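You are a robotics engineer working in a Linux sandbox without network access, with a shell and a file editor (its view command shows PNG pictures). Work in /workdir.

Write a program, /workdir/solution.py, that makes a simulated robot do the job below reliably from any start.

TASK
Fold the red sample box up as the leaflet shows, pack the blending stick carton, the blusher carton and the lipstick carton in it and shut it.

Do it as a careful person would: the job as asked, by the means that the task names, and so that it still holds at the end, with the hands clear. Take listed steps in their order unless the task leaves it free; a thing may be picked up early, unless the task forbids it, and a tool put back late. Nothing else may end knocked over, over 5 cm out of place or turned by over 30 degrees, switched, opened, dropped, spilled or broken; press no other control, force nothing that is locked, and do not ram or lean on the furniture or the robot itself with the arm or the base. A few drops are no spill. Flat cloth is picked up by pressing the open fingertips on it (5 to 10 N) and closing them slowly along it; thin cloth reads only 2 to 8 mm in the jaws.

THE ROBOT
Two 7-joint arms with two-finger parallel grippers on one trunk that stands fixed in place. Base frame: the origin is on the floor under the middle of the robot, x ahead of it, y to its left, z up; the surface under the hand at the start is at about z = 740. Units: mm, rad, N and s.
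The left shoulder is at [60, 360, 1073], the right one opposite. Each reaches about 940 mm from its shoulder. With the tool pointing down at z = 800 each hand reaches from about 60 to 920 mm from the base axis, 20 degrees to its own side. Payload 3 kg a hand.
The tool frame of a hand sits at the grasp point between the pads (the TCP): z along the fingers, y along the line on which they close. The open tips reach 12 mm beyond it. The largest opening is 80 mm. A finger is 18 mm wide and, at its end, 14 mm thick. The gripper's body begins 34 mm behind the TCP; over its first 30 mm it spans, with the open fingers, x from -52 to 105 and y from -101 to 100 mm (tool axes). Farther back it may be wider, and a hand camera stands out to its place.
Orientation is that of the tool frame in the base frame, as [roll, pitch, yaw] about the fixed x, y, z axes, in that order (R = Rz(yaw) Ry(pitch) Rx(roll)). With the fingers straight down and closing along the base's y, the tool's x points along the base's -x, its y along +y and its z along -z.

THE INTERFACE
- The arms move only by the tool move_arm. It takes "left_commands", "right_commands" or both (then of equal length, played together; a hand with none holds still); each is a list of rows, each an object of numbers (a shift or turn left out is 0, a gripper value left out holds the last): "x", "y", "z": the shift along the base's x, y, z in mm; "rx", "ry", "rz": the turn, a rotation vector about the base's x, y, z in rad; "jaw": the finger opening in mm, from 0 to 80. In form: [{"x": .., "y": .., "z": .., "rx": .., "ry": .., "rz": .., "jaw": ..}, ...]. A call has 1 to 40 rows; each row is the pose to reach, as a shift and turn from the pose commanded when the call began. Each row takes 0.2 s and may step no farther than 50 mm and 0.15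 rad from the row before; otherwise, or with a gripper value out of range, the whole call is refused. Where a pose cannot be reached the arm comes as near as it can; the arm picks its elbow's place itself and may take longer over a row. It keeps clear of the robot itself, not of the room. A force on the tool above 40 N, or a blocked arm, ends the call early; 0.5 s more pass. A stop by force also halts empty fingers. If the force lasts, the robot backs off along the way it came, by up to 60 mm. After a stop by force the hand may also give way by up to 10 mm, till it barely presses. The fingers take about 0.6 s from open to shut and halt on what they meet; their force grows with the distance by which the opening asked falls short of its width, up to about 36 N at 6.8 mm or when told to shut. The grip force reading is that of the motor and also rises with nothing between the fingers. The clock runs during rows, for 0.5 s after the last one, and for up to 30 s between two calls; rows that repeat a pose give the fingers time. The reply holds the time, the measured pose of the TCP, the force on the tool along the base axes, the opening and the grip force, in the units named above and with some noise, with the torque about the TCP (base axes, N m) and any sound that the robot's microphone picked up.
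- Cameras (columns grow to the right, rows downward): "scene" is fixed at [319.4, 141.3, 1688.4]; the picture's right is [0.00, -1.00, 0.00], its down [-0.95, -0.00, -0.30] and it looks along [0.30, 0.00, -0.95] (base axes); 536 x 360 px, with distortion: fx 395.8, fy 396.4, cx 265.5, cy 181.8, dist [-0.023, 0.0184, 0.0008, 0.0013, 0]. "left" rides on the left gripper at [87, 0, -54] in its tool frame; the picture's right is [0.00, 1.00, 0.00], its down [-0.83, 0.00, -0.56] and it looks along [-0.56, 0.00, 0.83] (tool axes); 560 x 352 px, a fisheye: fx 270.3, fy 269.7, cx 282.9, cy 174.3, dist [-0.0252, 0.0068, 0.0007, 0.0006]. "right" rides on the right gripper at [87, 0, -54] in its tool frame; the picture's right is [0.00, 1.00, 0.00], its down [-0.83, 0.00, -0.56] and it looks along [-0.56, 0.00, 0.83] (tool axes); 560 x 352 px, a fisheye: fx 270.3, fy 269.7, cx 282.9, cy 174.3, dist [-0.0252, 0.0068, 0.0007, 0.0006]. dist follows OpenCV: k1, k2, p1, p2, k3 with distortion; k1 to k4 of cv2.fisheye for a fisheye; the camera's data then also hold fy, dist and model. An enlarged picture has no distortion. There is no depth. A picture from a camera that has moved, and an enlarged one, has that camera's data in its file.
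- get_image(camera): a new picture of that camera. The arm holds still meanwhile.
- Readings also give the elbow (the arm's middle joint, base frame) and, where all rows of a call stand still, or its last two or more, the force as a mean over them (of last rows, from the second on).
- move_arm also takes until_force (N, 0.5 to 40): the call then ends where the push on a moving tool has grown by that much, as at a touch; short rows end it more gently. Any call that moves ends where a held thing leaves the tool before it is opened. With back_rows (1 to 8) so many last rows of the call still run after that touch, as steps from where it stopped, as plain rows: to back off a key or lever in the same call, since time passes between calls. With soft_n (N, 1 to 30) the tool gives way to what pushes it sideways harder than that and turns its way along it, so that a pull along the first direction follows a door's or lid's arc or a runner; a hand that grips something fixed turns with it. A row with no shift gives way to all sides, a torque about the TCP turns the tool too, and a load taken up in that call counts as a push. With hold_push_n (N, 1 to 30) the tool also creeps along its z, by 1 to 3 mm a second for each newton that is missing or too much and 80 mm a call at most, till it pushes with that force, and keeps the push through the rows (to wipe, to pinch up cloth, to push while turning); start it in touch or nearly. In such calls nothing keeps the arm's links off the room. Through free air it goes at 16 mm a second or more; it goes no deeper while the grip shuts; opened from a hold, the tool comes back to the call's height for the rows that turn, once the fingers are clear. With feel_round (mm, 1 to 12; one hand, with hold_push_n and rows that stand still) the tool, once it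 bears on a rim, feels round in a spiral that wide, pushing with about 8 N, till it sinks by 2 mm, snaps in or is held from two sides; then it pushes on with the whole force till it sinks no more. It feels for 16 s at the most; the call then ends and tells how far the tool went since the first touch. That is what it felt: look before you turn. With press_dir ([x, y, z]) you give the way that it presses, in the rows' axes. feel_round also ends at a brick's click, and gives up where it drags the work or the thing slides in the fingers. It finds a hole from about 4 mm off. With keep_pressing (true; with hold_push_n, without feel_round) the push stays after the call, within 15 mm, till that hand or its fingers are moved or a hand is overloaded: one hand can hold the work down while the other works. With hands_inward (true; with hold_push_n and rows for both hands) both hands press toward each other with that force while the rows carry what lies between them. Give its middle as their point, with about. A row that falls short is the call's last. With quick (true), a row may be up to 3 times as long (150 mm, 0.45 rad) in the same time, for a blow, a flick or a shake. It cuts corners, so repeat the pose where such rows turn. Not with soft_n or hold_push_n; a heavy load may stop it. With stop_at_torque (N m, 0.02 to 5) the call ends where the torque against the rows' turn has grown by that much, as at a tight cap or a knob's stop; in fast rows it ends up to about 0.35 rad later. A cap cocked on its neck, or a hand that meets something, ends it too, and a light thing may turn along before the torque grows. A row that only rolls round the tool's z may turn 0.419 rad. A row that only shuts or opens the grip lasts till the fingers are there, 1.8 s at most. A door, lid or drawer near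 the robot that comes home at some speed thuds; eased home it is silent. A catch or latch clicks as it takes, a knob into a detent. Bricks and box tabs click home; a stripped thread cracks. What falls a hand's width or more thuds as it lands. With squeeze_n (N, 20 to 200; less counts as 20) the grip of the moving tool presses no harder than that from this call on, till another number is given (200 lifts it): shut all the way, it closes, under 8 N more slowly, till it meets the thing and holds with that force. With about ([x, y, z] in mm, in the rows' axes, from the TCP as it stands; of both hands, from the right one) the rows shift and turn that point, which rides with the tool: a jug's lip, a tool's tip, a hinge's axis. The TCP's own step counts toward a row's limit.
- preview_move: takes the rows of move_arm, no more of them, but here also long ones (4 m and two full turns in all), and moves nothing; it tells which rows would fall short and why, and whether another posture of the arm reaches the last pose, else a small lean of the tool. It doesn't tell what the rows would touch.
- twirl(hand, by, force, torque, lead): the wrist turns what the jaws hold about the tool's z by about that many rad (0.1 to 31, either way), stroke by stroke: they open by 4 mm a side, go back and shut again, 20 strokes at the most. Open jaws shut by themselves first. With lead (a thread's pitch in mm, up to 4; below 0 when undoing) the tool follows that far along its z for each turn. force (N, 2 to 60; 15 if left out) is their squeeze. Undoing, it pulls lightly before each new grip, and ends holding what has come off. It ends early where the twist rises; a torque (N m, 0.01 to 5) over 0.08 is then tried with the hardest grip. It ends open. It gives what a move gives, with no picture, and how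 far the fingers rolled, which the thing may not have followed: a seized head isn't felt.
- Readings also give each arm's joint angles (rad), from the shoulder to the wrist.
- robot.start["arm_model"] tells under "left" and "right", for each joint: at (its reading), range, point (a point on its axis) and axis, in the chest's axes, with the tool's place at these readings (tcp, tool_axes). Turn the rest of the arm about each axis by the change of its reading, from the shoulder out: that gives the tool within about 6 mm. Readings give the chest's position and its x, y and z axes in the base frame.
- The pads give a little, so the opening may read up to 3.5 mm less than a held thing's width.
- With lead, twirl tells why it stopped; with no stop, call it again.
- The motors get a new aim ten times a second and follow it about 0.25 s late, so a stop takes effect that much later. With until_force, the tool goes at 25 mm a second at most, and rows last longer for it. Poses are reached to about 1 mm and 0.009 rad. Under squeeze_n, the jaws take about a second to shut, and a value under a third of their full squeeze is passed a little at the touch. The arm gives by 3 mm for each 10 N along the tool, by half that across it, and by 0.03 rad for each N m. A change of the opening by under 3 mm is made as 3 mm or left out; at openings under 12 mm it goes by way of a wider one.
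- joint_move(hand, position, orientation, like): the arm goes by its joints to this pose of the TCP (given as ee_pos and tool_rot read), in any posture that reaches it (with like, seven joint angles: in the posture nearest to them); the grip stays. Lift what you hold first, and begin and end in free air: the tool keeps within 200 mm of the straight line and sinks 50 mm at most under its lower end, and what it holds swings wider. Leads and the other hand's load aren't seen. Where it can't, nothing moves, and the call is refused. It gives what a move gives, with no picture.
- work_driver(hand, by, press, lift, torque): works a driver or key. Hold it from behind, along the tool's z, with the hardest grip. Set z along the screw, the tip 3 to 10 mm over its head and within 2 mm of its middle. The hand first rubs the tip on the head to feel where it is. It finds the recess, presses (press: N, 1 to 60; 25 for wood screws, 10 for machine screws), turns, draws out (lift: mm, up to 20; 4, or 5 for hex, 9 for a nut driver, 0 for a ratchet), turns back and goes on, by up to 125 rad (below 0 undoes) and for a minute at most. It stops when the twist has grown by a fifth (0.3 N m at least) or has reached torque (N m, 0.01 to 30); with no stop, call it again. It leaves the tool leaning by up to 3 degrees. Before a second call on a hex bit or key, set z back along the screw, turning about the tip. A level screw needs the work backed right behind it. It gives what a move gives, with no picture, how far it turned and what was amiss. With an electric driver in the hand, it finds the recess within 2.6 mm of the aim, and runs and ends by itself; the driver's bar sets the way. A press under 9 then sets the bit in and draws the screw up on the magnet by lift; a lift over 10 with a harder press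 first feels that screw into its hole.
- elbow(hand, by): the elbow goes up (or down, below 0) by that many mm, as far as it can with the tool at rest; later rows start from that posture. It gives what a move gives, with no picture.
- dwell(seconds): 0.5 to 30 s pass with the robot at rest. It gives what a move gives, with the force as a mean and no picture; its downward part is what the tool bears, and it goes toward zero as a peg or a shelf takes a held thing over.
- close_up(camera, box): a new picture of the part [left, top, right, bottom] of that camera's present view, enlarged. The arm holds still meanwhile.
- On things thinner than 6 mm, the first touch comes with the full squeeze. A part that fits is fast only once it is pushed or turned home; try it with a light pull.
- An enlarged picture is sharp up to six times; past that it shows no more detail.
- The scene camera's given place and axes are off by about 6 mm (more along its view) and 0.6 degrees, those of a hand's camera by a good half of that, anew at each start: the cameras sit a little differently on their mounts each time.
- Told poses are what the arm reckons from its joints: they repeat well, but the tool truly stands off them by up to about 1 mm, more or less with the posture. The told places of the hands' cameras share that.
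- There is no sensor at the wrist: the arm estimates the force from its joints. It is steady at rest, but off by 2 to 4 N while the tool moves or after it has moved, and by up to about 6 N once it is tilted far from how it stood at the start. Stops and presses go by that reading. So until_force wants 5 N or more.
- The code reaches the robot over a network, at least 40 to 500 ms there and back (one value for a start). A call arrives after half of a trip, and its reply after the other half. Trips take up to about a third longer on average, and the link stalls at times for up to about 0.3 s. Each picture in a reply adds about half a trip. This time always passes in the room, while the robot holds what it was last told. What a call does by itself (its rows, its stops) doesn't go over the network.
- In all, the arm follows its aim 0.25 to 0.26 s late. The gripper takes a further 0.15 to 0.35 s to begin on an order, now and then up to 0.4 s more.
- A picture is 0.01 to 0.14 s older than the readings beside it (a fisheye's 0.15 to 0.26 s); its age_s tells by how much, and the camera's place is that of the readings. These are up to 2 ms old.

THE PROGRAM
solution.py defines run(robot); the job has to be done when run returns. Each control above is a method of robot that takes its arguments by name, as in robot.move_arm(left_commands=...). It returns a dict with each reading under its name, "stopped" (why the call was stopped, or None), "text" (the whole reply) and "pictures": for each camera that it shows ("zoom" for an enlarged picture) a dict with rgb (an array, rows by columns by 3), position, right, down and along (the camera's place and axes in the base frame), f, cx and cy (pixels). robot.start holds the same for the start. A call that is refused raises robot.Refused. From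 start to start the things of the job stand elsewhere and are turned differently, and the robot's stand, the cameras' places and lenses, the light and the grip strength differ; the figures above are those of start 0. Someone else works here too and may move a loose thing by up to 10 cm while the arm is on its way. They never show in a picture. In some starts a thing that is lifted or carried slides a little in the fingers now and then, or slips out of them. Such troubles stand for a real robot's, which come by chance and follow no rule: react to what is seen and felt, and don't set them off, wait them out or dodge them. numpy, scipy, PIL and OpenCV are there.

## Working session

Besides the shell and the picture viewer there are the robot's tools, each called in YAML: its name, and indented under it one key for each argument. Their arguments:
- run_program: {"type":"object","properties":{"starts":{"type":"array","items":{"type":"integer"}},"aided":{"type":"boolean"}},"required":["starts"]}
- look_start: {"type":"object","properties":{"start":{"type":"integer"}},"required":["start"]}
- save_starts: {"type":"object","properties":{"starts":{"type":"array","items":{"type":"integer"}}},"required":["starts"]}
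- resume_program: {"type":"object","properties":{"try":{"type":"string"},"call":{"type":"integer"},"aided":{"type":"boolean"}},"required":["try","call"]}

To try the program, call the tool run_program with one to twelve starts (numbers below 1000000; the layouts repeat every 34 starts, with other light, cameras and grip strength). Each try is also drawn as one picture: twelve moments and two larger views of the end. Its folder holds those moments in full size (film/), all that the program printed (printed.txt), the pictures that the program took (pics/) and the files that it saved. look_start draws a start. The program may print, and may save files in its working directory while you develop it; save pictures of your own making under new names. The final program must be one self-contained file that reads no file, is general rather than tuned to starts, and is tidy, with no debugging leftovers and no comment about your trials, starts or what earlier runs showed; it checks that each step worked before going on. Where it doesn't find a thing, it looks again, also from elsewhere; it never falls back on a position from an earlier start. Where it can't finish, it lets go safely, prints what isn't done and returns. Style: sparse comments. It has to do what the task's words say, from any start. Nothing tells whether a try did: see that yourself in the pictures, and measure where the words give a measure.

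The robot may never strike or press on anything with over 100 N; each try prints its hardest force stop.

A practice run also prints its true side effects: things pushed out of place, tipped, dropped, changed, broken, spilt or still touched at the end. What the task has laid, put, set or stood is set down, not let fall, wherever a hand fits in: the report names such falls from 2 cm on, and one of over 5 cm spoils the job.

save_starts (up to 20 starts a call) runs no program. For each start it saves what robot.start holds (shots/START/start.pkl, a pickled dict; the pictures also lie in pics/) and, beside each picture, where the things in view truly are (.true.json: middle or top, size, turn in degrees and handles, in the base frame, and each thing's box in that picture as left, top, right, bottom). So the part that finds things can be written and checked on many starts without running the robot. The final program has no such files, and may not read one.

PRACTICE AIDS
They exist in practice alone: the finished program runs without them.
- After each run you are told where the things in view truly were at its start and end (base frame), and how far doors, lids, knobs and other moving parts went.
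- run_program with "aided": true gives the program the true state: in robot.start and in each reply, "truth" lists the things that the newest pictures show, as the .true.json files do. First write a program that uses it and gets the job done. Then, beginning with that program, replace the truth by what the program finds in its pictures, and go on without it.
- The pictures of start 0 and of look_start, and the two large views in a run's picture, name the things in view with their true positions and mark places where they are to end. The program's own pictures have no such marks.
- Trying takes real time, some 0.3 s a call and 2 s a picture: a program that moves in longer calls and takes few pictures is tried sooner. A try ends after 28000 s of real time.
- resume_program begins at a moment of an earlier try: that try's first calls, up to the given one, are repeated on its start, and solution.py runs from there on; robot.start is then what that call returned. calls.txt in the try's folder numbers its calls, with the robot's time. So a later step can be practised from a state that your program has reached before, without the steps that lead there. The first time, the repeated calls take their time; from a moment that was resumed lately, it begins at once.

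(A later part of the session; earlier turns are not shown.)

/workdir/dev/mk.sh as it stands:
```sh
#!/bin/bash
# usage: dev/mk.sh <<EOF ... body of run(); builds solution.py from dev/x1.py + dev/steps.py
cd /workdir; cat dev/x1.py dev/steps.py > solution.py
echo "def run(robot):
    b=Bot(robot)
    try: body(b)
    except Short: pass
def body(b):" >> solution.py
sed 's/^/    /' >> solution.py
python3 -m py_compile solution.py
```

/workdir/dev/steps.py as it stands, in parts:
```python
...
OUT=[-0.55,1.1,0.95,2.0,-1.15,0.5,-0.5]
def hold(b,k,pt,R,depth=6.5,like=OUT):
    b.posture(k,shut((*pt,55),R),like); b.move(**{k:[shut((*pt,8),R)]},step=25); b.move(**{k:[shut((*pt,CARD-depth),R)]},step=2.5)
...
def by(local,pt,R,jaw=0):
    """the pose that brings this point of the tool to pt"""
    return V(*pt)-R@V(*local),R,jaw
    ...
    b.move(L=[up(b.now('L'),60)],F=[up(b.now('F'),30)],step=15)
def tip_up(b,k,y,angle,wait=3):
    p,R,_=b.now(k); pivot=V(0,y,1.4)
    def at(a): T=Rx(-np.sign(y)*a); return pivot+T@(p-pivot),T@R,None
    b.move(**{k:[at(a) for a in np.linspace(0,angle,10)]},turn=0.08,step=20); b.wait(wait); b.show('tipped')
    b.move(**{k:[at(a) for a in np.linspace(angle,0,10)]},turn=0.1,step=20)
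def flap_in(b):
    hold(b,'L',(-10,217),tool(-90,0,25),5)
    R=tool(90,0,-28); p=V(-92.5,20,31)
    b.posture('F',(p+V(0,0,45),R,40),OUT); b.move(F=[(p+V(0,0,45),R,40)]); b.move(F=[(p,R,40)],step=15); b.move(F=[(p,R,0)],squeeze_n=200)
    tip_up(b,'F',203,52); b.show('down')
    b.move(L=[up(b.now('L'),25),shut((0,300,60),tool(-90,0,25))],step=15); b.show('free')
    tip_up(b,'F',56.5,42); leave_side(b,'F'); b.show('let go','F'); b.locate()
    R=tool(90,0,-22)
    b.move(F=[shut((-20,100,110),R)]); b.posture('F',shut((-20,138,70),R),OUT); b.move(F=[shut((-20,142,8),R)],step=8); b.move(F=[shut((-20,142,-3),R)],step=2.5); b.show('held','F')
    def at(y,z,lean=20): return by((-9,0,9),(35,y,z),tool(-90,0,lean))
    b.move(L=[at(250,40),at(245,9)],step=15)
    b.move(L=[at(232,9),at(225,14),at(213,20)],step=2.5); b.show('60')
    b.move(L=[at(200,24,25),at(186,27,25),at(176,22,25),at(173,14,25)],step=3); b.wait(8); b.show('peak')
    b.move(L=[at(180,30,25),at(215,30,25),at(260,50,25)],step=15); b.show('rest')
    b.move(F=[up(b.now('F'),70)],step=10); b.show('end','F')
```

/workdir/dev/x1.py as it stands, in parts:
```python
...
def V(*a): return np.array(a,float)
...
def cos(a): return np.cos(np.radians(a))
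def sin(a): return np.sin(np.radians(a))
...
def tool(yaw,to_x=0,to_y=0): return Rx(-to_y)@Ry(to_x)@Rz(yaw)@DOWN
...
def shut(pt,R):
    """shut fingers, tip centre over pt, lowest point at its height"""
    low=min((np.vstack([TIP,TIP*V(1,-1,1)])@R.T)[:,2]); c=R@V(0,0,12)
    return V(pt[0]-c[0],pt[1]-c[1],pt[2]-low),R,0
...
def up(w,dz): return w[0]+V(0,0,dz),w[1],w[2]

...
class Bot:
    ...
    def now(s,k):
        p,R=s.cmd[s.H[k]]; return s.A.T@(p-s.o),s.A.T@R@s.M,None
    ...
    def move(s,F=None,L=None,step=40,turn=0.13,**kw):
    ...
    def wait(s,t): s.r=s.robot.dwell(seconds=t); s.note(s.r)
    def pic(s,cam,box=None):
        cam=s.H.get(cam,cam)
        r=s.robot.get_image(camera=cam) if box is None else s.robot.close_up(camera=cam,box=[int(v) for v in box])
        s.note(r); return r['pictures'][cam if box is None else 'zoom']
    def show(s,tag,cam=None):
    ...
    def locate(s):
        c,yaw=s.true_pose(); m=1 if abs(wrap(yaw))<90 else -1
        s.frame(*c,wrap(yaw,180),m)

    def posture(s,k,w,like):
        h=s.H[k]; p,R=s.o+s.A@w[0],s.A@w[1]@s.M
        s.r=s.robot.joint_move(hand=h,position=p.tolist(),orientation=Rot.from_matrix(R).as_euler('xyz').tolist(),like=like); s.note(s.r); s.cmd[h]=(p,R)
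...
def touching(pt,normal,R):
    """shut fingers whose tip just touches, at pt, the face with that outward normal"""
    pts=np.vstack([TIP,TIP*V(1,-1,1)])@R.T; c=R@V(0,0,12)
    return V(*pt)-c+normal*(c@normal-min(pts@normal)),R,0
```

resume_program:
  try: "043_start30"
  call: 181
  aided: true

```text
start 30: the program ran to its end; ended at 445 s after 30 calls; force stops 0; side effects: none; picture: runs/044_start30/film.png
truly, at the start (base frame, mm): red sample box middle [597.0, -58.0, 741.0], turned -93.0 degrees; blending stick carton middle [604.0, 255.0, 750.0], turned -19.0 degrees; red sample box inside top [599.0, -58.0, 743.0], turned -93.0 degrees; blusher carton middle [673.0, -306.0, 749.0], turned -168.0 degrees; lipstick carton middle [579.0, -345.0, 751.0], turned 42.0 degrees; red sample box left front ear middle [523.0, 59.0, 741.0], turned to -0.0 degrees (shut 90.0, open 0.0); red sample box left side middle [603.0, 55.0, 741.0], turned to 0.0 degrees (shut 90.0, open 0.0); gold applicator head middle [607.0, 344.0, 762.0], turned -78.0 degrees; red sample box right front ear middle [511.0, -167.0, 741.0], turned to -0.0 degrees (shut 90.0, open 0.0); red sample box left back ear middle [680.0, 51.0, 741.0], turned to 0.0 degrees (shut 90.0, open 0.0); red sample box right side middle [592.0, -171.0, 741.0], turned to 0.0 degrees (shut 90.0, open 0.0); gold applicator head middle [688.0, 347.0, 762.0], turned -96.0 degrees; gold applicator head middle [605.0, 408.0, 762.0], turned -91.0 degrees; red sample box front wall middle [519.0, -54.0, 741.0], turned to -0.0 degrees (shut 90.0, open 0.0); red sample box wall top middle [494.0, -53.0, 741.0], turned to -0.0 degrees (shut 90.0, open 0.0); red sample box left lid wing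 middle [756.0, 36.0, 741.0], turned to 0.0 degrees (shut 90.0, open 0.0)
truly, at the end (base frame, mm): red sample box middle [532.0, -24.0, 741.0], turned 5.0 degrees; blending stick carton middle [604.0, 255.0, 750.0], turned -19.0 degrees; red sample box inside top [532.0, -22.0, 743.0], turned 5.0 degrees; blusher carton middle [673.0, -306.0, 749.0], turned -168.0 degrees; lipstick carton middle [579.0, -345.0, 751.0], turned 42.0 degrees; red sample box lid middle [520.0, 124.0, 766.0], turned to 0.0 degrees (shut 90.0, open 0.0); red sample box lid flap middle [516.0, 166.0, 795.0], turned to 100.1 degrees (shut 90.0, open 0.0); red sample box left lid wing middle [435.0, 115.0, 782.0], turned to 96.6 degrees (shut 90.0, open 0.0); red sample box back wall middle [526.0, 53.0, 747.0], turned to 15.0 degrees (shut 90.0, open 0.0); red sample box left back ear middle [461.0, 24.0, 763.0], turned to 89.1 degrees (shut 90.0, open 0.0); red sample box right lid wing middle [605.0, 129.0, 782.0], turned to 95.0 degrees (shut 90.0, open 0.0); gold applicator head middle [607.0, 344.0, 762.0], turned -78.0 degrees; red sample box right back ear middle [595.0, 34.0, 763.0], turned to 92.4 degrees (shut 90.0, open 0.0); red sample box left side middle [441.0, -31.0, 763.0], turned to 90.0 degrees (shut 90.0, open 0.0); gold applicator head middle [605.0, 408.0, 762.0], turned -91.0 degrees; gold applicator head middle [688.0, 347.0, 762.0], turned -96.0 degrees
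truly, parts that move: red sample box left front ear turns from 90 (shut) to 0 (open) degrees: -0 at the start, -0 to 89.7 on the way, 89.6 at the end; red sample box left side turns from 90 (shut) to 0 (open) degrees: 0 at the start, 0 to 90 on the way, 90 at the end; red sample box right front ear turns from 90 (shut) to 0 (open) degrees: -0 at the start, -0 to 89.7 on the way, 89.6 at the end; red sample box left back ear turns from 90 (shut) to 0 (open) degrees: 0 at the start, -19.5 to 157.5 on the way, 89.1 at the end; red sample box right side turns from 90 (shut) to 0 (open) degrees: 0 at the start, 0 to 90.4 on the way, 90.3 at the end; red sample box front wall turns from 90 (shut) to 0 (open) degrees: -0 at the start, -0 to 89.9 on the way, 89.4 at the end; red sample box wall top turns from 90 (shut) to 0 (open) degrees: -0 at the start, -0 to 79.9 on the way, 79.9 at the end; red sample box left lid wing turns from 90 (shut) to 0 (open) degrees: 0 at the start, 0 to 162.6 on the way, 96.6 at the end
[tipped] F:e[0,0,0]F[5,1,-3] L:e[0,-1,7]F[0,0,18] bw=-2 fw=89 iw=99 l=3 lbe=89 lf=51 lfe=90 llw=97 ls=89 rlw=95 wt=80 box[-1,78,162] 5 t52
[down] F:e[0,0,0]F[0,0,-1] L:e[0,0,6]F[-1,1,19] fw=89 iw=99 lbe=89 lfe=90 llw=97 ls=90 rlw=95 wt=80 box[-1,-1,2] 5 t0
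[free] L:e[0,0,0]F[1,0,0] fw=89 iw=99 lbe=89 lf=11 lfe=90 llw=97 ls=90 rbe=92 wt=80 box[-1,0,2] 6 t0
[tipped] F:e[0,1,1]F[1,1,3] bw=38 fw=89 iw=99 l=2 lbe=89 lf=11 lfe=90 llw=97 ls=90 rbe=92 wt=80 box[0,16,39] 6 t40
[let go] F:e[0,0,-1]F[2,0,-2] L:e[0,-1,0]F[2,0,1] bw=16 fw=89 iw=99 lbe=89 lf=11 lfe=90 llw=97 ls=90 rbe=92 rfe=90 wt=80 box[-1,0,1] 6 t0
[held] F:e[0,0,7]F[-1,-3,14] bw=15 lbe=89 lf=11 llw=97 ls=90 rbe=92 rlw=95 rs=90 box[0,2,16] 6 t15
[60] F:e[1,-1,7]F[-2,-6,15] L:e[1,2,1]F[2,6,3] bw=15 iw=99 lbe=89 lf=60 llw=97 ls=90 rbe=92 rlw=95 rs=90 box[-2,0,16] 5 t15
[peak] F:e[1,-1,7]F[0,-6,15] L:e[0,0,2]F[0,4,6] bw=15 iw=99 lbe=89 lf=168 llw=97 ls=90 rbe=92 rlw=95 rs=90 wt=80 box[-2,0,16] 5 t15
[rest] F:e[1,-1,7]F[0,-5,15] bw=15 lbe=89 lf=100 llw=97 ls=90 rbe=92 rlw=95 rs=90 box[-2,0,16] 5 t15
[end] F:e[0,0,0]F[2,1,-1] bw=15 lbe=89 lf=100 llw=97 ls=90 rbe=92 rlw=95 box[-2,-2,1] 5 t0
```

```bash
cd /workdir && tail -1 runs/044_start30/calls.txt; cat >> dev/steps.py <<'EOF'
def lid_way(a0,a1):
    R=tool(-90,0,25); way=[]
    for a in np.linspace(a0,a1,9):
        end=V(56.5+147*cos(a)+1.4*sin(a),1.4+147*sin(a)-1.4*cos(a)); d=min(a,65)
        way.append(by((-9,0,9),(0,*(end-17*V(cos(max(a,65)),sin(max(a,65))))),R))
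    return way
def back_up(b):
    hold(b,'F',(0,-22),tool(90,0,-25),5.5)
    way=lid_way(10,95); w=way[0]
    b.posture('L',(w[0]+V(0,35,50),w[1],0),OUT); b.move(L=[(w[0]+V(0,25,0),w[1],0)],step=20); b.move(L=way,step=8); b.wait(6); b.show('up','F')
    b.move(L=lid_way(90,40)+[(lid_way(40,40)[0][0]+V(0,30,0),w[1],0)],step=15); b.show('rest')
    b.move(F=[up(b.now('F'),70)],step=15)
def close_lid(b):
    R=tool(90,0,-30)
    b.move(F=[shut((0,-58,80),R),shut((0,-58,48),R)],step=15); b.move(F=[shut((0,-58,37),R)],step=2); b.show('held')
    R=tool(-90,0,25)
    def at(a,u): return touching((0,56.5-u*sin(a)+1.4*cos(a),44.6+u*cos(a)+1.4*sin(a)),V(0,cos(a),sin(a)),R)
    b.move(L=lid_way(42,90)+[at(15,85),at(30,75)],step=8); b.show('30','F')
    b.move(L=[at(45,62),at(60,52)],step=4); b.show('60')
    for a in (72,80,88,94):
        b.move(L=[at(a,50)],step=2); b.show(str(a),'F')
    b.wait(8); b.move(L=[up(b.now('L'),10)],step=2); b.show('eased','F'); b.move(L=[up(b.now('L'),80)],step=8); b.show('free','F')
    b.move(F=[up(b.now('F'),40)],step=10); b.wait(10); b.show('end','F')
EOF
dev/mk.sh <<'EOF'
b.pic('F'); b.locate(); back_up(b); b.pic('F'); b.locate(); close_lid(b)
EOF
```

```text
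211 445.0 s get_image
```

resume_program:
  try: "044_start30"
  call: 211
  aided: true

```text
start 30: the program ran to its end; ended at 452 s after 7 calls; force stops 1, the hardest at 40 N; side effects: sample box roll is still touched; picture: runs/045_start30/film.png
truly, at the start (base frame, mm): red sample box middle [597.0, -58.0, 741.0], turned -93.0 degrees; blending stick carton middle [604.0, 255.0, 750.0], turned -19.0 degrees; red sample box inside top [599.0, -58.0, 743.0], turned -93.0 degrees; blusher carton middle [673.0, -306.0, 749.0], turned -168.0 degrees; lipstick carton middle [579.0, -345.0, 751.0], turned 42.0 degrees; red sample box left front ear middle [523.0, 59.0, 741.0], turned to -0.0 degrees (shut 90.0, open 0.0); red sample box left side middle [603.0, 55.0, 741.0], turned to 0.0 degrees (shut 90.0, open 0.0); gold applicator head middle [607.0, 344.0, 762.0], turned -78.0 degrees; red sample box right front ear middle [511.0, -167.0, 741.0], turned to -0.0 degrees (shut 90.0, open 0.0); red sample box left back ear middle [680.0, 51.0, 741.0], turned to 0.0 degrees (shut 90.0, open 0.0); red sample box right side middle [592.0, -171.0, 741.0], turned to 0.0 degrees (shut 90.0, open 0.0); gold applicator head middle [688.0, 347.0, 762.0], turned -96.0 degrees; gold applicator head middle [605.0, 408.0, 762.0], turned -91.0 degrees; red sample box front wall middle [519.0, -54.0, 741.0], turned to -0.0 degrees (shut 90.0, open 0.0); red sample box wall top middle [494.0, -53.0, 741.0], turned to -0.0 degrees (shut 90.0, open 0.0); red sample box left lid wing middle [756.0, 36.0, 741.0], turned to 0.0 degrees (shut 90.0, open 0.0)
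truly, at the end (base frame, mm): red sample box middle [533.0, -25.0, 741.0], turned 5.0 degrees; blending stick carton middle [604.0, 255.0, 750.0], turned -19.0 degrees; red sample box inside top [533.0, -24.0, 743.0], turned 5.0 degrees; blusher carton middle [673.0, -306.0, 749.0], turned -168.0 degrees; lipstick carton middle [579.0, -345.0, 751.0], turned 42.0 degrees; red sample box inner wall middle [537.0, -75.0, 764.0], turned to 96.6 degrees (shut 90.0, open 0.0); red sample box front wall middle [538.0, -82.0, 763.0], turned to 89.4 degrees (shut 90.0, open 0.0); red sample box wall top middle [538.0, -79.0, 785.0], turned to 82.3 degrees (shut 90.0, open 0.0); red sample box lid flap middle [515.0, 165.0, 793.0], turned to 100.1 degrees (shut 90.0, open 0.0); red sample box lid middle [519.0, 122.0, 765.0], turned to -0.2 degrees (shut 90.0, open 0.0); red sample box left side middle [442.0, -34.0, 763.0], turned to 90.0 degrees (shut 90.0, open 0.0); red sample box right side middle [624.0, -17.0, 763.0], turned to 90.2 degrees (shut 90.0, open 0.0); red sample box right back ear middle [595.0, 33.0, 763.0], turned to 92.3 degrees (shut 90.0, open 0.0); red sample box left back ear middle [461.0, 22.0, 763.0], turned to 89.1 degrees (shut 90.0, open 0.0); red sample box back wall middle [526.0, 52.0, 747.0], turned to 14.4 degrees (shut 90.0, open 0.0); red sample box right lid wing middle [605.0, 129.0, 780.0], turned to 95.0 degrees (shut 90.0, open 0.0)
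truly, parts that move: red sample box left front ear turns from 90 (shut) to 0 (open) degrees: -0 at the start, -0 to -0 on the way, -0 at the end; red sample box left side turns from 90 (shut) to 0 (open) degrees: 0 at the start, 0 to 90 on the way, 90 at the end; red sample box right front ear turns from 90 (shut) to 0 (open) degrees: -0 at the start, -0 to -0 on the way, -0 at the end; red sample box left back ear turns from 90 (shut) to 0 (open) degrees: 0 at the start, 0 to 89.8 on the way, 89.1 at the end; red sample box right side turns from 90 (shut) to 0 (open) degrees: 0 at the start, 0 to 90.3 on the way, 90.2 at the end; red sample box front wall turns from 90 (shut) to 0 (open) degrees: -0 at the start, -0 to 90.6 on the way, 89.4 at the end; red sample box wall top turns from 90 (shut) to 0 (open) degrees: -0 at the start, -0 to 82.3 on the way, 82.3 at the end; red sample box left lid wing turns from 90 (shut) to 0 (open) degrees: 0 at the start, 0 to 96.6 on the way, 96.5 at the end
STOP stopped in row 3 (left hand): the force on the tool passed its limit at 40 N (the readings
[stopped] F:e[0,0,0]F[2,0,2] L:e[0,0,0]F[0,1,1] bw=14 fw=89 iw=97 lbe=89 lf=100 ls=90 rbe=92 rlw=95 rs=90 wt=82 box[1,-1,1] 5 t0
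```

```bash
cd /workdir && sed -i "s/hold(b,'F',(0,-22),tool(90,0,-25),5.5)/hold(b,'F',(0,-8),tool(90,0,-25),5.5)/; s/way=lid_way(10,95)/way=lid_way(13,95)/" dev/steps.py && dev/mk.sh <<'EOF'
b.pic('F'); b.locate(); back_up(b); b.pic('F'); b.locate(); close_lid(b)
EOF
```

```text
(no output)
```

resume_program:
  try: "044_start30"
  call: 211
  aided: true

```text
start 30: the program ran to its end; ended at 515 s after 33 calls; force stops 0; side effects: none; picture: runs/046_start30/film.png
truly, at the start (base frame, mm): red sample box middle [597.0, -58.0, 741.0], turned -93.0 degrees; blending stick carton middle [604.0, 255.0, 750.0], turned -19.0 degrees; red sample box inside top [599.0, -58.0, 743.0], turned -93.0 degrees; blusher carton middle [673.0, -306.0, 749.0], turned -168.0 degrees; lipstick carton middle [579.0, -345.0, 751.0], turned 42.0 degrees; red sample box left front ear middle [523.0, 59.0, 741.0], turned to -0.0 degrees (shut 90.0, open 0.0); red sample box left side middle [603.0, 55.0, 741.0], turned to 0.0 degrees (shut 90.0, open 0.0); gold applicator head middle [607.0, 344.0, 762.0], turned -78.0 degrees; red sample box right front ear middle [511.0, -167.0, 741.0], turned to -0.0 degrees (shut 90.0, open 0.0); red sample box left back ear middle [680.0, 51.0, 741.0], turned to 0.0 degrees (shut 90.0, open 0.0); red sample box right side middle [592.0, -171.0, 741.0], turned to 0.0 degrees (shut 90.0, open 0.0); gold applicator head middle [688.0, 347.0, 762.0], turned -96.0 degrees; gold applicator head middle [605.0, 408.0, 762.0], turned -91.0 degrees; red sample box front wall middle [519.0, -54.0, 741.0], turned to -0.0 degrees (shut 90.0, open 0.0); red sample box wall top middle [494.0, -53.0, 741.0], turned to -0.0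 degrees (shut 90.0, open 0.0); red sample box left lid wing middle [756.0, 36.0, 741.0], turned to 0.0 degrees (shut 90.0, open 0.0)
truly, at the end (base frame, mm): red sample box middle [532.0, -23.0, 741.0], turned 5.0 degrees; blending stick carton middle [604.0, 255.0, 750.0], turned -19.0 degrees; red sample box inside top [532.0, -22.0, 743.0], turned 5.0 degrees; blusher carton middle [673.0, -306.0, 749.0], turned -168.0 degrees; lipstick carton middle [579.0, -345.0, 751.0], turned 42.0 degrees; red sample box lid flap middle [529.0, 13.0, 866.0], turned to 99.9 degrees (shut 90.0, open 0.0); red sample box wall top middle [536.0, -77.0, 785.0], turned to 80.0 degrees (shut 90.0, open 0.0); red sample box front wall middle [537.0, -80.0, 763.0], turned to 89.4 degrees (shut 90.0, open 0.0); red sample box lid middle [526.0, 44.0, 825.0], turned to 55.6 degrees (shut 90.0, open 0.0); red sample box right lid wing middle [613.0, 36.0, 822.0], turned to 94.9 degrees (shut 90.0, open 0.0); red sample box left lid wing middle [442.0, 21.0, 822.0], turned to 96.5 degrees (shut 90.0, open 0.0); red sample box right side middle [623.0, -16.0, 763.0], turned to 89.8 degrees (shut 90.0, open 0.0); red sample box left side middle [441.0, -31.0, 763.0], turned to 89.9 degrees (shut 90.0, open 0.0); red sample box back wall middle [526.0, 46.0, 759.0], turned to 52.0 degrees (shut 90.0, open 0.0); red sample box right back ear middle [594.0, 36.0, 763.0], turned to 88.2 degrees (shut 90.0, open 0.0); red sample box left back ear middle [460.0, 25.0, 763.0], turned to 88.4 degrees (shut 90.0, open 0.0)
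truly, parts that move: red sample box left front ear turns from 90 (shut) to 0 (open) degrees: -0 at the start, -0 to -0 on the way, -0 at the end; red sample box left side turns from 90 (shut) to 0 (open) degrees: 0 at the start, 0 to 90 on the way, 89.9 at the end; red sample box right front ear turns from 90 (shut) to 0 (open) degrees: -0 at the start, -0 to -0 on the way, -0 at the end; red sample box left back ear turns from 90 (shut) to 0 (open) degrees: 0 at the start, 0 to 90.6 on the way, 88.4 at the end; red sample box right side turns from 90 (shut) to 0 (open) degrees: 0 at the start, 0 to 90.3 on the way, 89.8 at the end; red sample box front wall turns from 90 (shut) to 0 (open) degrees: -0 at the start, -0 to 89.4 on the way, 89.4 at the end; red sample box wall top turns from 90 (shut) to 0 (open) degrees: -0 at the start, -0 to 80 on the way, 80 at the end; red sample box left lid wing turns from 90 (shut) to 0 (open) degrees: 0 at the start, 0 to 96.6 on the way, 96.5 at the end
[up] F:e[1,1,7]F[1,0,17] L:e[0,0,0]F[1,2,0] bw=90 fw=89 l=8 lf=100 llw=96 ls=90 rbe=92 rlw=95 rs=90 wt=80 box[0,0,1] 5 t0
[rest] F:e[1,1,7]F[1,0,16] L:e[0,-1,0]F[1,0,1] bw=47 fw=89 lf=100 llw=96 ls=90 rbe=92 rlw=95 rs=90 wt=80 box[0,0,1] 5 t0
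[held] F:e[1,0,5]F[3,0,11] bw=47 fw=89 iw=99 lbe=90 lf=100 llw=96 ls=90 rbe=92 rlw=95 rs=90 wt=80 box[0,0,2] 5 t0
[30] F:e[1,0,5]F[1,-1,12] L:e[0,0,1]F[2,1,4] bw=91 fw=89 l=30 lbe=91 lf=100 llw=96 ls=90 rbe=92 rlw=95 rs=90 wt=80 box[0,0,1] 5 t0
[60] F:e[1,0,5]F[1,-1,12] L:e[0,0,1]F[1,-1,4] bw=91 fw=89 l=59 lbe=90 lf=100 llw=96 ls=90 rbe=92 rlw=95 rs=90 wt=80 box[0,0,1] 5 t0
[72] F:e[1,0,5]F[1,-1,11] L:e[0,0,1]F[3,-2,4] bw=91 fw=89 l=71 lf=100 llw=96 ls=90 rbe=92 rlw=95 rs=90 wt=80 box[0,1,1] 5 t0
[80] F:e[1,0,5]F[1,-1,11] L:e[0,0,1]F[2,-1,4] bw=91 fw=89 l=79 lf=100 llw=96 ls=90 rbe=92 rlw=95 rs=90 wt=80 box[0,1,1] 5 t0
[88] F:e[1,0,5]F[1,-1,12] L:e[0,0,1]F[2,1,4] bw=90 fw=89 l=89 lf=100 llw=96 ls=90 rbe=92 rlw=95 rs=90 wt=80 box[0,1,1] 5 t0
[94] F:e[1,0,5]F[1,-1,12] L:e[0,0,2]F[1,0,5] bw=91 fw=89 l=94 lf=100 llw=96 ls=90 rbe=92 rlw=95 rs=90 wt=80 box[0,1,1] 5 t0
[eased] F:e[1,0,5]F[2,0,10] L:e[0,0,1]F[2,0,2] bw=89 fw=89 l=83 lf=100 llw=96 ls=90 rbe=92 rlw=95 rs=90 wt=80 box[0,1,1] 5 t0
[free] F:e[1,0,5]F[1,-2,11] L:e[0,0,0]F[1,-1,0] bw=52 fw=89 l=56 lbe=88 lf=100 llw=96 ls=90 rbe=88 rlw=95 rs=90 wt=80 box[0,1,1] 5 t0
[end] F:e[0,0,0]F[1,1,0] L:e[0,0,0]F[1,-1,1] bw=52 fw=89 l=56 lbe=88 lf=100 llw=96 ls=90 rbe=88 rlw=95 rs=90 wt=80 box[0,1,1] 5 t0
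```

```bash
cd /workdir; python3 - <<'EOF'
s=open('dev/steps.py').read()
s=s.replace("""def tip_up(b,k,y,angle,wait=3):""","""def tip_up(b,k,y,angle,wait=3,then=None):""")
s=s.replace("""b.wait(wait); b.show('tipped')
""","""b.wait(wait); b.show('tipped')
    if then: then()
""")
s=s.replace("""    tip_up(b,'F',203,52); b.show('down')
    b.move(L=[up(b.now('L'),25),shut((0,300,60),tool(-90,0,25))],step=15); b.show('free')
""","""    tip_up(b,'F',203,50,then=lambda: b.move(L=[up(b.now('L'),10),shut((0,300,30),tool(-90,0,25))],step=15)); b.show('down')
""")
s=s.replace("""b.move(L=[at(200,24,25),at(186,27,25),at(176,22,25),at(173,14,25)],step=3); b.wait(8); b.show('peak')
    b.move(L=[at(180,30,25),at(215,30,25),at(260,50,25)],step=15)""","""b.move(L=[at(198,25)],step=3); b.wait(8); b.show('peak')
    b.move(L=[at(225,25),at(260,50,25)],step=15)""")
i=s.index("def close_lid")
s=s[:i]+'''def close_lid(b):
    R=tool(90,0,-40)
    b.move(F=[shut((-25,-60,80),R),shut((-25,-60,47),R)],step=15); b.move(F=[shut((-25,-60,34),R)],step=2); b.show('held')
    R=tool(-90,0,25)
    def at(a,u): return touching((25,56.5-u*sin(a)+1.4*cos(a),44.6+u*cos(a)+1.4*sin(a)),V(0,cos(a),sin(a)),R)
    b.move(L=[(w[0]+V(25,0,0),*w[1:]) for w in lid_way(42,90)]+[at(15,80),at(30,60)],step=8); b.show('30')
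    b.move(L=[at(45,45),at(57,38)],step=4); b.show('55')
    def horn(y,z,lean=15): return by((-9,0,9),(-25,y,z),tool(90,0,-lean))
    b.move(F=[horn(-65,55,40),horn(-100,70,25),horn(-80,78)],step=10); b.show('ready','F')
    b.move(F=[horn(-52,78),horn(-40,84),horn(-34,88)],step=3); b.show('tucked','F')
    def face(a,f=106,r=17): return 56.5-103.2*sin(a)-r*sin(a+f)+1.4*cos(a+f)+.5,44.6+103.2*cos(a)+r*cos(a+f)+1.4*sin(a+f)
    for a in (65,70,75):
        b.move(F=[horn(*face(a))],L=[at(a+3,38)],step=2.5); b.show(str(a))
    b.move(F=[horn(-75,62),horn(-95,90)],step=8); b.show('in','F')
    b.move(L=[at(88,38),at(99,38)],step=1.5); b.show('pressed'); b.wait(8)
    b.move(L=[up(b.now('L'),10)],step=2); b.show('eased','F'); b.move(L=[up(b.now('L'),80)],step=8); b.wait(20); b.show('end','F')
'''
open('dev/steps.py','w').write(s)
EOF
dev/mk.sh <<'EOF'
b.pic('F'); b.locate(); flap_in(b); b.locate(); back_up(b); b.pic('F'); b.locate(); close_lid(b)
EOF
```

```text
(no output)
```

resume_program:
  try: "043_start30"
  call: 181
  aided: true

```text
start 30: the program ran to its end; ended at 530 s after 61 calls; force stops 0; side effects: none; picture: runs/047_start30/film.png
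truly, at the start (base frame, mm): red sample box middle [597.0, -58.0, 741.0], turned -93.0 degrees; blending stick carton middle [604.0, 255.0, 750.0], turned -19.0 degrees; red sample box inside top [599.0, -58.0, 743.0], turned -93.0 degrees; blusher carton middle [673.0, -306.0, 749.0], turned -168.0 degrees; lipstick carton middle [579.0, -345.0, 751.0], turned 42.0 degrees; red sample box left front ear middle [523.0, 59.0, 741.0], turned to -0.0 degrees (shut 90.0, open 0.0); red sample box left side middle [603.0, 55.0, 741.0], turned to 0.0 degrees (shut 90.0, open 0.0); gold applicator head middle [607.0, 344.0, 762.0], turned -78.0 degrees; red sample box right front ear middle [511.0, -167.0, 741.0], turned to -0.0 degrees (shut 90.0, open 0.0); red sample box left back ear middle [680.0, 51.0, 741.0], turned to 0.0 degrees (shut 90.0, open 0.0); red sample box right side middle [592.0, -171.0, 741.0], turned to 0.0 degrees (shut 90.0, open 0.0); gold applicator head middle [688.0, 347.0, 762.0], turned -96.0 degrees; gold applicator head middle [605.0, 408.0, 762.0], turned -91.0 degrees; red sample box front wall middle [519.0, -54.0, 741.0], turned to -0.0 degrees (shut 90.0, open 0.0); red sample box wall top middle [494.0, -53.0, 741.0], turned to -0.0 degrees (shut 90.0, open 0.0); red sample box left lid wing middle [756.0, 36.0, 741.0], turned to 0.0 degrees (shut 90.0, open 0.0)
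truly, at the end (base frame, mm): red sample box middle [534.0, -76.0, 741.0], turned 1.0 degrees; blending stick carton middle [604.0, 255.0, 750.0], turned -19.0 degrees; blusher carton middle [673.0, -306.0, 749.0], turned -168.0 degrees; lipstick carton middle [579.0, -345.0, 751.0], turned 42.0 degrees; red sample box lid flap middle [533.0, -30.0, 885.0], turned to 46.3 degrees (shut 90.0, open 0.0); red sample box wall top middle [535.0, -130.0, 785.0], turned to 80.0 degrees (shut 90.0, open 0.0); red sample box lid middle [533.0, -4.0, 826.0], turned to 50.2 degrees (shut 90.0, open 0.0); red sample box inner wall middle [534.0, -126.0, 765.0], turned to 98.9 degrees (shut 90.0, open 0.0); red sample box front wall middle [535.0, -133.0, 763.0], turned to 89.4 degrees (shut 90.0, open 0.0); red sample box right lid wing middle [618.0, -19.0, 825.0], turned to 94.9 degrees (shut 90.0, open 0.0); red sample box left side middle [442.0, -78.0, 763.0], turned to 90.1 degrees (shut 90.0, open 0.0); red sample box left lid wing middle [448.0, -21.0, 825.0], turned to 96.5 degrees (shut 90.0, open 0.0); red sample box back wall middle [533.0, -7.0, 759.0], turned to 52.1 degrees (shut 90.0, open 0.0); red sample box right back ear middle [600.0, -21.0, 763.0], turned to 88.4 degrees (shut 90.0, open 0.0); red sample box left back ear middle [466.0, -24.0, 763.0], turned to 89.3 degrees (shut 90.0, open 0.0); red sample box right side middle [625.0, -75.0, 763.0], turned to 89.3 degrees (shut 90.0, open 0.0)
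truly, parts that move: red sample box left front ear turns from 90 (shut) to 0 (open) degrees: -0 at the start, -0 to 89.6 on the way, 89.6 at the end; red sample box left side turns from 90 (shut) to 0 (open) degrees: 0 at the start, 0 to 90.1 on the way, 90.1 at the end; red sample box right front ear turns from 90 (shut) to 0 (open) degrees: -0 at the start, -0 to -0 on the way, -0 at the end; red sample box left back ear turns from 90 (shut) to 0 (open) degrees: 0 at the start, 0 to 90.6 on the way, 89.3 at the end; red sample box right side turns from 90 (shut) to 0 (open) degrees: 0 at the start, 0 to 90.3 on the way, 89.3 at the end; red sample box front wall turns from 90 (shut) to 0 (open) degrees: -0 at the start, -0 to 89.5 on the way, 89.4 at the end; red sample box wall top turns from 90 (shut) to 0 (open) degrees: -0 at the start, -0 to 80 on the way, 80 at the end; red sample box left lid wing turns from 90 (shut) to 0 (open) degrees: 0 at the start, 0 to 96.6 on the way, 96.5 at the end
-1] bw=16 fw=89 iw=99 lbe=89 lf=25 lfe=90 llw=97 ls=90 rbe=92 wt=80 box[-1,1,1] 6 t0
[held] F:e[0,0,7]F[-2,-3,13] L:e[0,-1,0]F[1,1,0] bw=15 lbe=89 lf=25 llw=97 ls=90 rbe=92 rlw=95 rs=90 box[0,2,16] 6 t15
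[60] F:e[0,0,7]F[-2,-3,13] L:e[0,1,0]F[1,5,1] bw=15 iw=99 lbe=89 lf=64 llw=97 ls=90 rbe=92 rlw=95 rs=90 box[0,2,16] 6 t15
[peak] F:e[0,0,7]F[-2,-4,13] L:e[0,1,0]F[2,5,0] bw=15 iw=99 lbe=89 lf=104 llw=97 ls=90 rbe=92 rlw=95 rs=90 box[-1,2,16] 6 t15
[rest] F:e[0,0,7]F[-2,-3,13] L:e[0,0,0]F[1,0,0] bw=15 lbe=89 lf=60 llw=97 ls=90 rbe=92 rlw=95 rs=90 box[-1,2,16] 6 t15
[end] F:e[0,0,0]F[1,1,-1] bw=15 lbe=89 lf=60 llw=97 ls=90 rbe=92 rlw=95 rs=90 wt=80 box[-1,-1,1] 6 t0
[up] F:e[1,0,7]F[-1,0,16] L:e[0,0,0]F[1,1,1] bw=90 fw=89 iw=99 l=8 lbe=90 lf=60 llw=96 ls=90 rbe=92 rs=89 wt=80 box[1,1,1] 6 t0
[rest] F:e[1,0,7]F[-1,0,17] bw=47 fw=89 iw=99 lbe=90 lf=60 llw=96 ls=90 rbe=92 rs=89 wt=80 box[1,1,1] 6 t0
[held] F:e[0,0,4]F[-1,1,10] L:e[-1,0,1]F[1,1,0] bw=47 fw=89 iw=99 lbe=90 lf=60 llw=96 ls=90 rlw=95 rs=89 wt=80 box[0,0,1] 6 t0
[30] F:e[1,-1,4]F[1,0,8] L:e[0,0,1]F[2,1,3] bw=91 fw=89 iw=99 l=31 lf=60 llw=96 ls=90 rbe=92 rlw=95 rs=89 wt=80 box[1,1,1] 5 t0
[55] F:e[1,-1,4]F[1,0,8] L:e[0,0,2]F[1,0,4] bw=91 fw=89 iw=99 l=56 lf=60 llw=96 ls=90 rbe=92 rlw=95 rs=89 wt=80 box[1,1,1] 5 t0
[ready] F:e[0,0,0]F[2,2,-1] L:e[0,0,1]F[0,0,3] bw=91 fw=89 iw=99 l=56 lbe=91 lf=60 llw=96 rbe=92 rlw=95 rs=89 wt=80 box[1,1,1] 5 t0
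[tucked] F:e[1,-4,-3]F[3,-8,-8] L:e[2,4,8]F[-2,14,21] bw=91 fw=89 iw=99 l=44 lf=92 llw=96 ls=90 rbe=92 rlw=95 rs=89 wt=80 box[2,-1,1] 4 t0
[65] F:e[0,-4,-3]F[2,-6,-7] L:e[2,2,9]F[0,11,22] bw=91 fw=89 iw=99 l=53 lf=94 llw=96 ls=90 rbe=92 rlw=95 rs=89 wt=80 box[2,-1,1] 3 t0
[70] F:e[0,-3,-3]F[1,-4,-7] L:e[2,1,9]F[-1,7,21] bw=91 fw=89 iw=99 l=57 lf=96 llw=96 ls=90 rbe=92 rlw=95 rs=89 wt=80 box[2,-1,1] 3 t0
[75] F:e[0,-2,-2]F[2,-3,-5] L:e[2,0,8]F[0,5,20] bw=91 fw=89 iw=99 l=62 lf=98 llw=96 ls=90 rbe=92 rlw=95 rs=89 wt=80 box[2,-1,1] 3 t0
[in] F:e[0,0,0]F[1,2,0] L:e[1,-1,2]F[1,-1,5] bw=89 fw=89 iw=99 l=76 lbe=90 lf=51 llw=96 rbe=92 rlw=95 rs=89 wt=80 box[1,0,1] 3 t0
[pressed] F:e[0,0,0]F[1,2,-1] L:e[0,-1,9]F[0,2,20] bw=91 fw=89 iw=99 l=84 lbe=90 lf=35 llw=96 rbe=92 rlw=95 rs=89 wt=80 box[1,0,1] 3 t0
[eased] F:e[0,0,0]F[1,2,-1] L:e[0,0,1]F[2,1,5] bw=90 fw=89 iw=99 l=82 lbe=90 lf=46 llw=96 rbe=92 rlw=95 rs=89 wt=80 box[0,0,1] 3 t0
[end] F:e[0,0,0]F[1,2,-1] L:e[0,0,0]F[2,0,0] bw=52 fw=89 iw=99 l=50 lbe=89 lf=46 llw=96 ls=90 rbe=88 rlw=95 rs=89 wt=80 box[-5,-54,1] 1 t0
```

```bash
cd /workdir && tail -32 runs/047_start30/calls.txt | head -16 | tr '\n' ';'; python3 - <<'EOF'
s=open('dev/steps.py').read()
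i=s.index("    def horn(y,z")
s=s[:i]+'''    b.move(F=[shut((-25,-68,55),tool(90,0,-40)),shut((-25,-110,75),tool(90,0,-25))],step=10)
    def horn(a,f,out=0,r=20):
        n=2.2+out
        return by((-7.5,0,10.5),(-25,56.5-103.2*sin(a)-r*sin(a+f)+n*cos(a+f),44.6+103.2*cos(a)+r*cos(a+f)+n*sin(a+f)),tool(90,0,-8))
    b.move(F=[horn(57,60,10,60),horn(57,60,10)],step=15); b.show('ready')
    b.move(F=[horn(57,60)],step=3)
    for a,f,o in ((59,75,-.5),(62,90,-1),(66,104,-1.5),(71,105,-1.5),(75,103,-1.5)):
        b.move(F=[horn(a,f,o)],L=[at(a+3,38)],step=2.5); b.show(f'{a} {f}')
    b.pic('F'); p,R2,_=b.now('F')
    b.move(F=[(p+V(0,-20,3),R2,0),(p+V(0,-60,30),tool(90,0,-25),0)],step=5); b.show('in','F')
    b.move(L=[at(88,38),at(97,38)],step=1.5); b.show('pressed'); b.wait(8)
    b.move(L=[up(b.now('L'),10)],step=2); b.show('eased','F'); b.move(L=[up(b.now('L'),80)],step=8); b.wait(20); b.show('end','F')
'''
open('dev/steps.py','w').write(s)
EOF
dev/mk.sh <<'EOF'
b.pic('F'); b.locate(); close_lid(b)
EOF
```

```text
211 439.8 s get_image;212 441.9 s joint_move;213 443.6 s move_arm;214 445.2 s move_arm;215 446.3 s joint_move;216 447.4 s move_arm;217 454.6 s move_arm;218 461.2 s dwell;219 461.2 s get_image;220 464.8 s move_arm;221 466.4 s move_arm;222 466.4 s get_image;223 468.7 s move_arm;224 470.6 s move_arm;225 477.0 s move_arm;226 479.4 s move_arm;
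```

resume_program:
  try: "047_start30"
  call: 222
  aided: true

```text
start 30: the program ran to its end; ended at 531 s after 23 calls; force stops 0; side effects: sample box flap is still touched; picture: runs/048_start30/film.png
truly, at the start (base frame, mm): red sample box middle [597.0, -58.0, 741.0], turned -93.0 degrees; blending stick carton middle [604.0, 255.0, 750.0], turned -19.0 degrees; red sample box inside top [599.0, -58.0, 743.0], turned -93.0 degrees; blusher carton middle [673.0, -306.0, 749.0], turned -168.0 degrees; lipstick carton middle [579.0, -345.0, 751.0], turned 42.0 degrees; red sample box left front ear middle [523.0, 59.0, 741.0], turned to -0.0 degrees (shut 90.0, open 0.0); red sample box left side middle [603.0, 55.0, 741.0], turned to 0.0 degrees (shut 90.0, open 0.0); gold applicator head middle [607.0, 344.0, 762.0], turned -78.0 degrees; red sample box right front ear middle [511.0, -167.0, 741.0], turned to -0.0 degrees (shut 90.0, open 0.0); red sample box left back ear middle [680.0, 51.0, 741.0], turned to 0.0 degrees (shut 90.0, open 0.0); red sample box right side middle [592.0, -171.0, 741.0], turned to 0.0 degrees (shut 90.0, open 0.0); gold applicator head middle [688.0, 347.0, 762.0], turned -96.0 degrees; gold applicator head middle [605.0, 408.0, 762.0], turned -91.0 degrees; red sample box front wall middle [519.0, -54.0, 741.0], turned to -0.0 degrees (shut 90.0, open 0.0); red sample box wall top middle [494.0, -53.0, 741.0], turned to -0.0 degrees (shut 90.0, open 0.0); red sample box left lid wing middle [756.0, 36.0, 741.0], turned to 0.0 degrees (shut 90.0, open 0.0)
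truly, at the end (base frame, mm): red sample box middle [535.0, -70.0, 741.0], turned 1.0 degrees; blending stick carton middle [604.0, 255.0, 750.0], turned -19.0 degrees; red sample box inside top [535.0, -68.0, 743.0], turned 1.0 degrees; blusher carton middle [673.0, -306.0, 749.0], turned -168.0 degrees; lipstick carton middle [579.0, -345.0, 751.0], turned 42.0 degrees; red sample box lid flap middle [535.0, -24.0, 885.0], turned to 45.3 degrees (shut 90.0, open 0.0); red sample box wall top middle [536.0, -124.0, 785.0], turned to 80.4 degrees (shut 90.0, open 0.0); red sample box lid middle [535.0, 2.0, 826.0], turned to 50.4 degrees (shut 90.0, open 0.0); red sample box front wall middle [536.0, -127.0, 763.0], turned to 89.4 degrees (shut 90.0, open 0.0); red sample box inner wall middle [536.0, -120.0, 765.0], turned to 98.5 degrees (shut 90.0, open 0.0); red sample box right lid wing middle [620.0, -13.0, 825.0], turned to 94.9 degrees (shut 90.0, open 0.0); red sample box left side middle [444.0, -71.0, 763.0], turned to 90.1 degrees (shut 90.0, open 0.0); red sample box left lid wing middle [450.0, -15.0, 825.0], turned to 96.5 degrees (shut 90.0, open 0.0); red sample box back wall middle [535.0, 0.0, 759.0], turned to 52.2 degrees (shut 90.0, open 0.0); red sample box right back ear middle [602.0, -16.0, 763.0], turned to 88.4 degrees (shut 90.0, open 0.0); red sample box right side middle [627.0, -69.0, 763.0], turned to 89.3 degrees (shut 90.0, open 0.0)
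truly, parts that move: red sample box left front ear turns from 90 (shut) to 0 (open) degrees: -0 at the start, -0 to -0 on the way, -0 at the end; red sample box left side turns from 90 (shut) to 0 (open) degrees: 0 at the start, 0 to 90.1 on the way, 90.1 at the end; red sample box right front ear turns from 90 (shut) to 0 (open) degrees: -0 at the start, -0 to -0 on the way, -0 at the end; red sample box left back ear turns from 90 (shut) to 0 (open) degrees: 0 at the start, 0 to 91.2 on the way, 89.4 at the end; red sample box right side turns from 90 (shut) to 0 (open) degrees: 0 at the start, 0 to 90.3 on the way, 89.3 at the end; red sample box front wall turns from 90 (shut) to 0 (open) degrees: -0 at the start, -0 to 90.6 on the way, 89.4 at the end; red sample box wall top turns from 90 (shut) to 0 (open) degrees: -0 at the start, -0 to 80.4 on the way, 80.4 at the end; red sample box left lid wing turns from 90 (shut) to 0 (open) degrees: 0 at the start, 0 to 96.6 on the way, 96.5 at the end
[held] F:e[0,0,5]F[-1,1,13] bw=47 fw=89 iw=99 lbe=90 lf=60 llw=96 ls=90 rlw=95 rs=89 wt=80 box[0,0,2] 6 t0
[30] F:e[0,0,4]F[0,1,8] L:e[0,0,1]F[2,2,2] bw=91 fw=89 iw=99 l=30 lf=60 llw=96 ls=90 rbe=92 rlw=95 rs=89 wt=80 box[1,1,1] 5 t0
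[55] F:e[0,0,4]F[0,1,8] L:e[0,-1,1]F[1,-1,4] bw=91 fw=89 iw=99 l=56 lf=60 llw=96 ls=90 rbe=92 rlw=95 rs=89 wt=80 box[1,1,1] 5 t0
[ready] L:e[0,0,1]F[1,-1,3] bw=91 fw=89 iw=99 l=56 lbe=90 lf=60 llw=96 rbe=92 rlw=95 rs=89 wt=80 box[1,-1,1] 5 t0
[59 75] F:e[0,0,1]F[1,1,1] L:e[1,0,0]F[1,2,2] bw=90 fw=89 iw=99 l=61 lbe=90 lf=71 llw=96 rbe=92 rlw=95 rs=89 wt=80 box[2,1,1] 5 t0
[62 90] F:e[0,-1,1]F[0,-1,2] L:e[0,0,1]F[2,1,3] bw=90 fw=89 iw=99 l=66 lbe=90 lf=75 llw=96 rbe=92 rlw=95 rs=89 wt=80 box[2,4,1] 4 t0
[66 104] F:e[-1,-1,0]F[1,-2,0] L:e[1,1,1]F[4,3,4] bw=90 fw=89 iw=99 l=71 lf=84 llw=96 ls=90 rbe=92 rlw=95 rs=89 wt=80 box[3,6,1] 3 t0
[71 105] F:e[1,-2,4]F[0,-6,10] L:e[1,1,4]F[1,7,8] bw=90 fw=89 iw=99 l=70 lf=85 llw=96 ls=90 rbe=92 rlw=95 rs=89 wt=80 box[3,6,1] 3 t0
[75 103] F:e[1,-3,4]F[1,-7,11] L:e[1,2,6]F[0,8,13] bw=91 fw=91 iw=99 l=70 lf=87 llw=96 ls=90 rbe=92 rlw=95 rs=89 wt=80 box[3,6,1] 3 t0
[in] F:e[0,-1,0]F[1,1,-1] L:e[0,-1,2]F[1,0,4] bw=91 fw=89 iw=99 l=78 lbe=90 lf=60 llw=96 rbe=92 rlw=95 rs=89 wt=80 box[2,5,1] 3 t0
[pressed] F:e[0,-1,1]F[1,1,-2] L:e[0,0,8]F[-1,4,19] bw=91 fw=89 iw=99 l=85 lbe=91 lf=34 llw=96 rbe=92 rlw=95 rs=89 wt=80 box[1,4,1] 3 t0
[eased] F:e[0,-1,0]F[1,1,-2] L:e[1,0,0]F[1,0,2] bw=91 fw=89 iw=99 l=81 lbe=91 lf=45 llw=96 rbe=92 rlw=95 rs=89 wt=80 box[2,4,1] 3 t0
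[end] F:e[0,-1,0]F[1,1,-2] L:e[0,0,0]F[1,-1,0] bw=52 fw=89 iw=98 l=50 lbe=89 lf=45 llw=96 ls=90 rbe=88 rlw=95 rs=89 wt=80 box[-3,-48,1] 1 t0
```

```bash
cd /workdir && python3 - <<'EOF'
s=open('dev/steps.py').read()
i=s.index("def close_lid")
s=s[:i]+'''def on_lid(wall,lid,u,out=0):
    a=wall+lid; n=1.4+out
    return V(0,56.5+43.2*cos(wall)+u*cos(a)+n*sin(a),1.4+43.2*sin(wall)+u*sin(a)-n*cos(a))
def close_lid(b):
    R=tool(90,0,-40)
    b.move(F=[shut((0,-60,80),R),shut((0,-60,47),R)],step=15); b.move(F=[shut((0,-60,33),R)],step=2); b.show('held')
    R=tool(-90,0,25)
    def at(a,u=75): return by((-8,0,10),on_lid(90,a,u,.5),R)
    b.move(L=lid_way(42,90)+[at(15,83),at(30,78),at(45),at(61)],step=8); b.wait(4); b.show('bent')
    b.move(L=[at(45),at(35),by((-8,0,10),on_lid(70,30,75),R),by((-8,0,10),on_lid(45,28,75,10),R)],step=15); b.show('free')
    def heel(wall,lid,out=0,lean=43): return by((-8,0,10),on_lid(wall,lid,10,out),tool(-90,0,lean))
    b.move(L=[heel(45,36,12)],step=20); b.move(L=[heel(50,37),heel(70,37),heel(90,40)],step=4); b.show('up')
    def flat(lid): return up(by((-2,0,12),V(0,57.6,45.6),tool(-90,0,90-lid)),-6.5)
    b.move(L=[flat(48)],step=2); b.show('flat','F')
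    b.move(F=[shut((0,-68,55),tool(90,0,-40)),shut((0,-120,85),tool(90,0,-25))],step=10)
    def horn(a,f,out=0,r=20):
        n=2.2+out
        return by((-7.5,0,10.5),(0,56.5-103.2*sin(a)-r*sin(a+f)+n*cos(a+f),44.6+103.2*cos(a)+r*cos(a+f)+n*sin(a+f)),tool(90,0,-8))
    b.move(F=[horn(45,60,15,70),horn(36,60,5)],step=20); b.show('ready')
    b.move(F=[horn(45,60),horn(56,62)],step=4); b.show('on')
    for a,f,o in ((58,75,-.5),(61,90,-1),(65,105,-1.5),(71,106,-1.5),(76,104,-1.5)):
        b.move(F=[horn(a,f,o)],L=[flat(a)],step=2.5); b.show(f'{a} {f}')
    b.pic('F'); p,R2,_=b.now('F')
    b.move(F=[(p+V(0,-20,3),R2,0),(p+V(0,-20,40),R2,0)],step=5); b.show('in','F')
    R=tool(90,0,-15)
    b.move(F=[shut((0,-27,85),R)],step=10); b.move(F=[shut((0,-32,42),R)],step=3); b.show('pressed'); b.wait(5)
    b.move(F=[up(b.now('F'),40)],step=4); b.show('eased','F'); b.move(L=[up(b.now('L'),40)],step=4); b.show('free'); b.wait(20); b.show('end','F')
'''
open('dev/steps.py','w').write(s)
EOF
dev/mk.sh <<'EOF'
b.pic('F'); b.locate(); close_lid(b)
EOF
```

```text
(no output)
```

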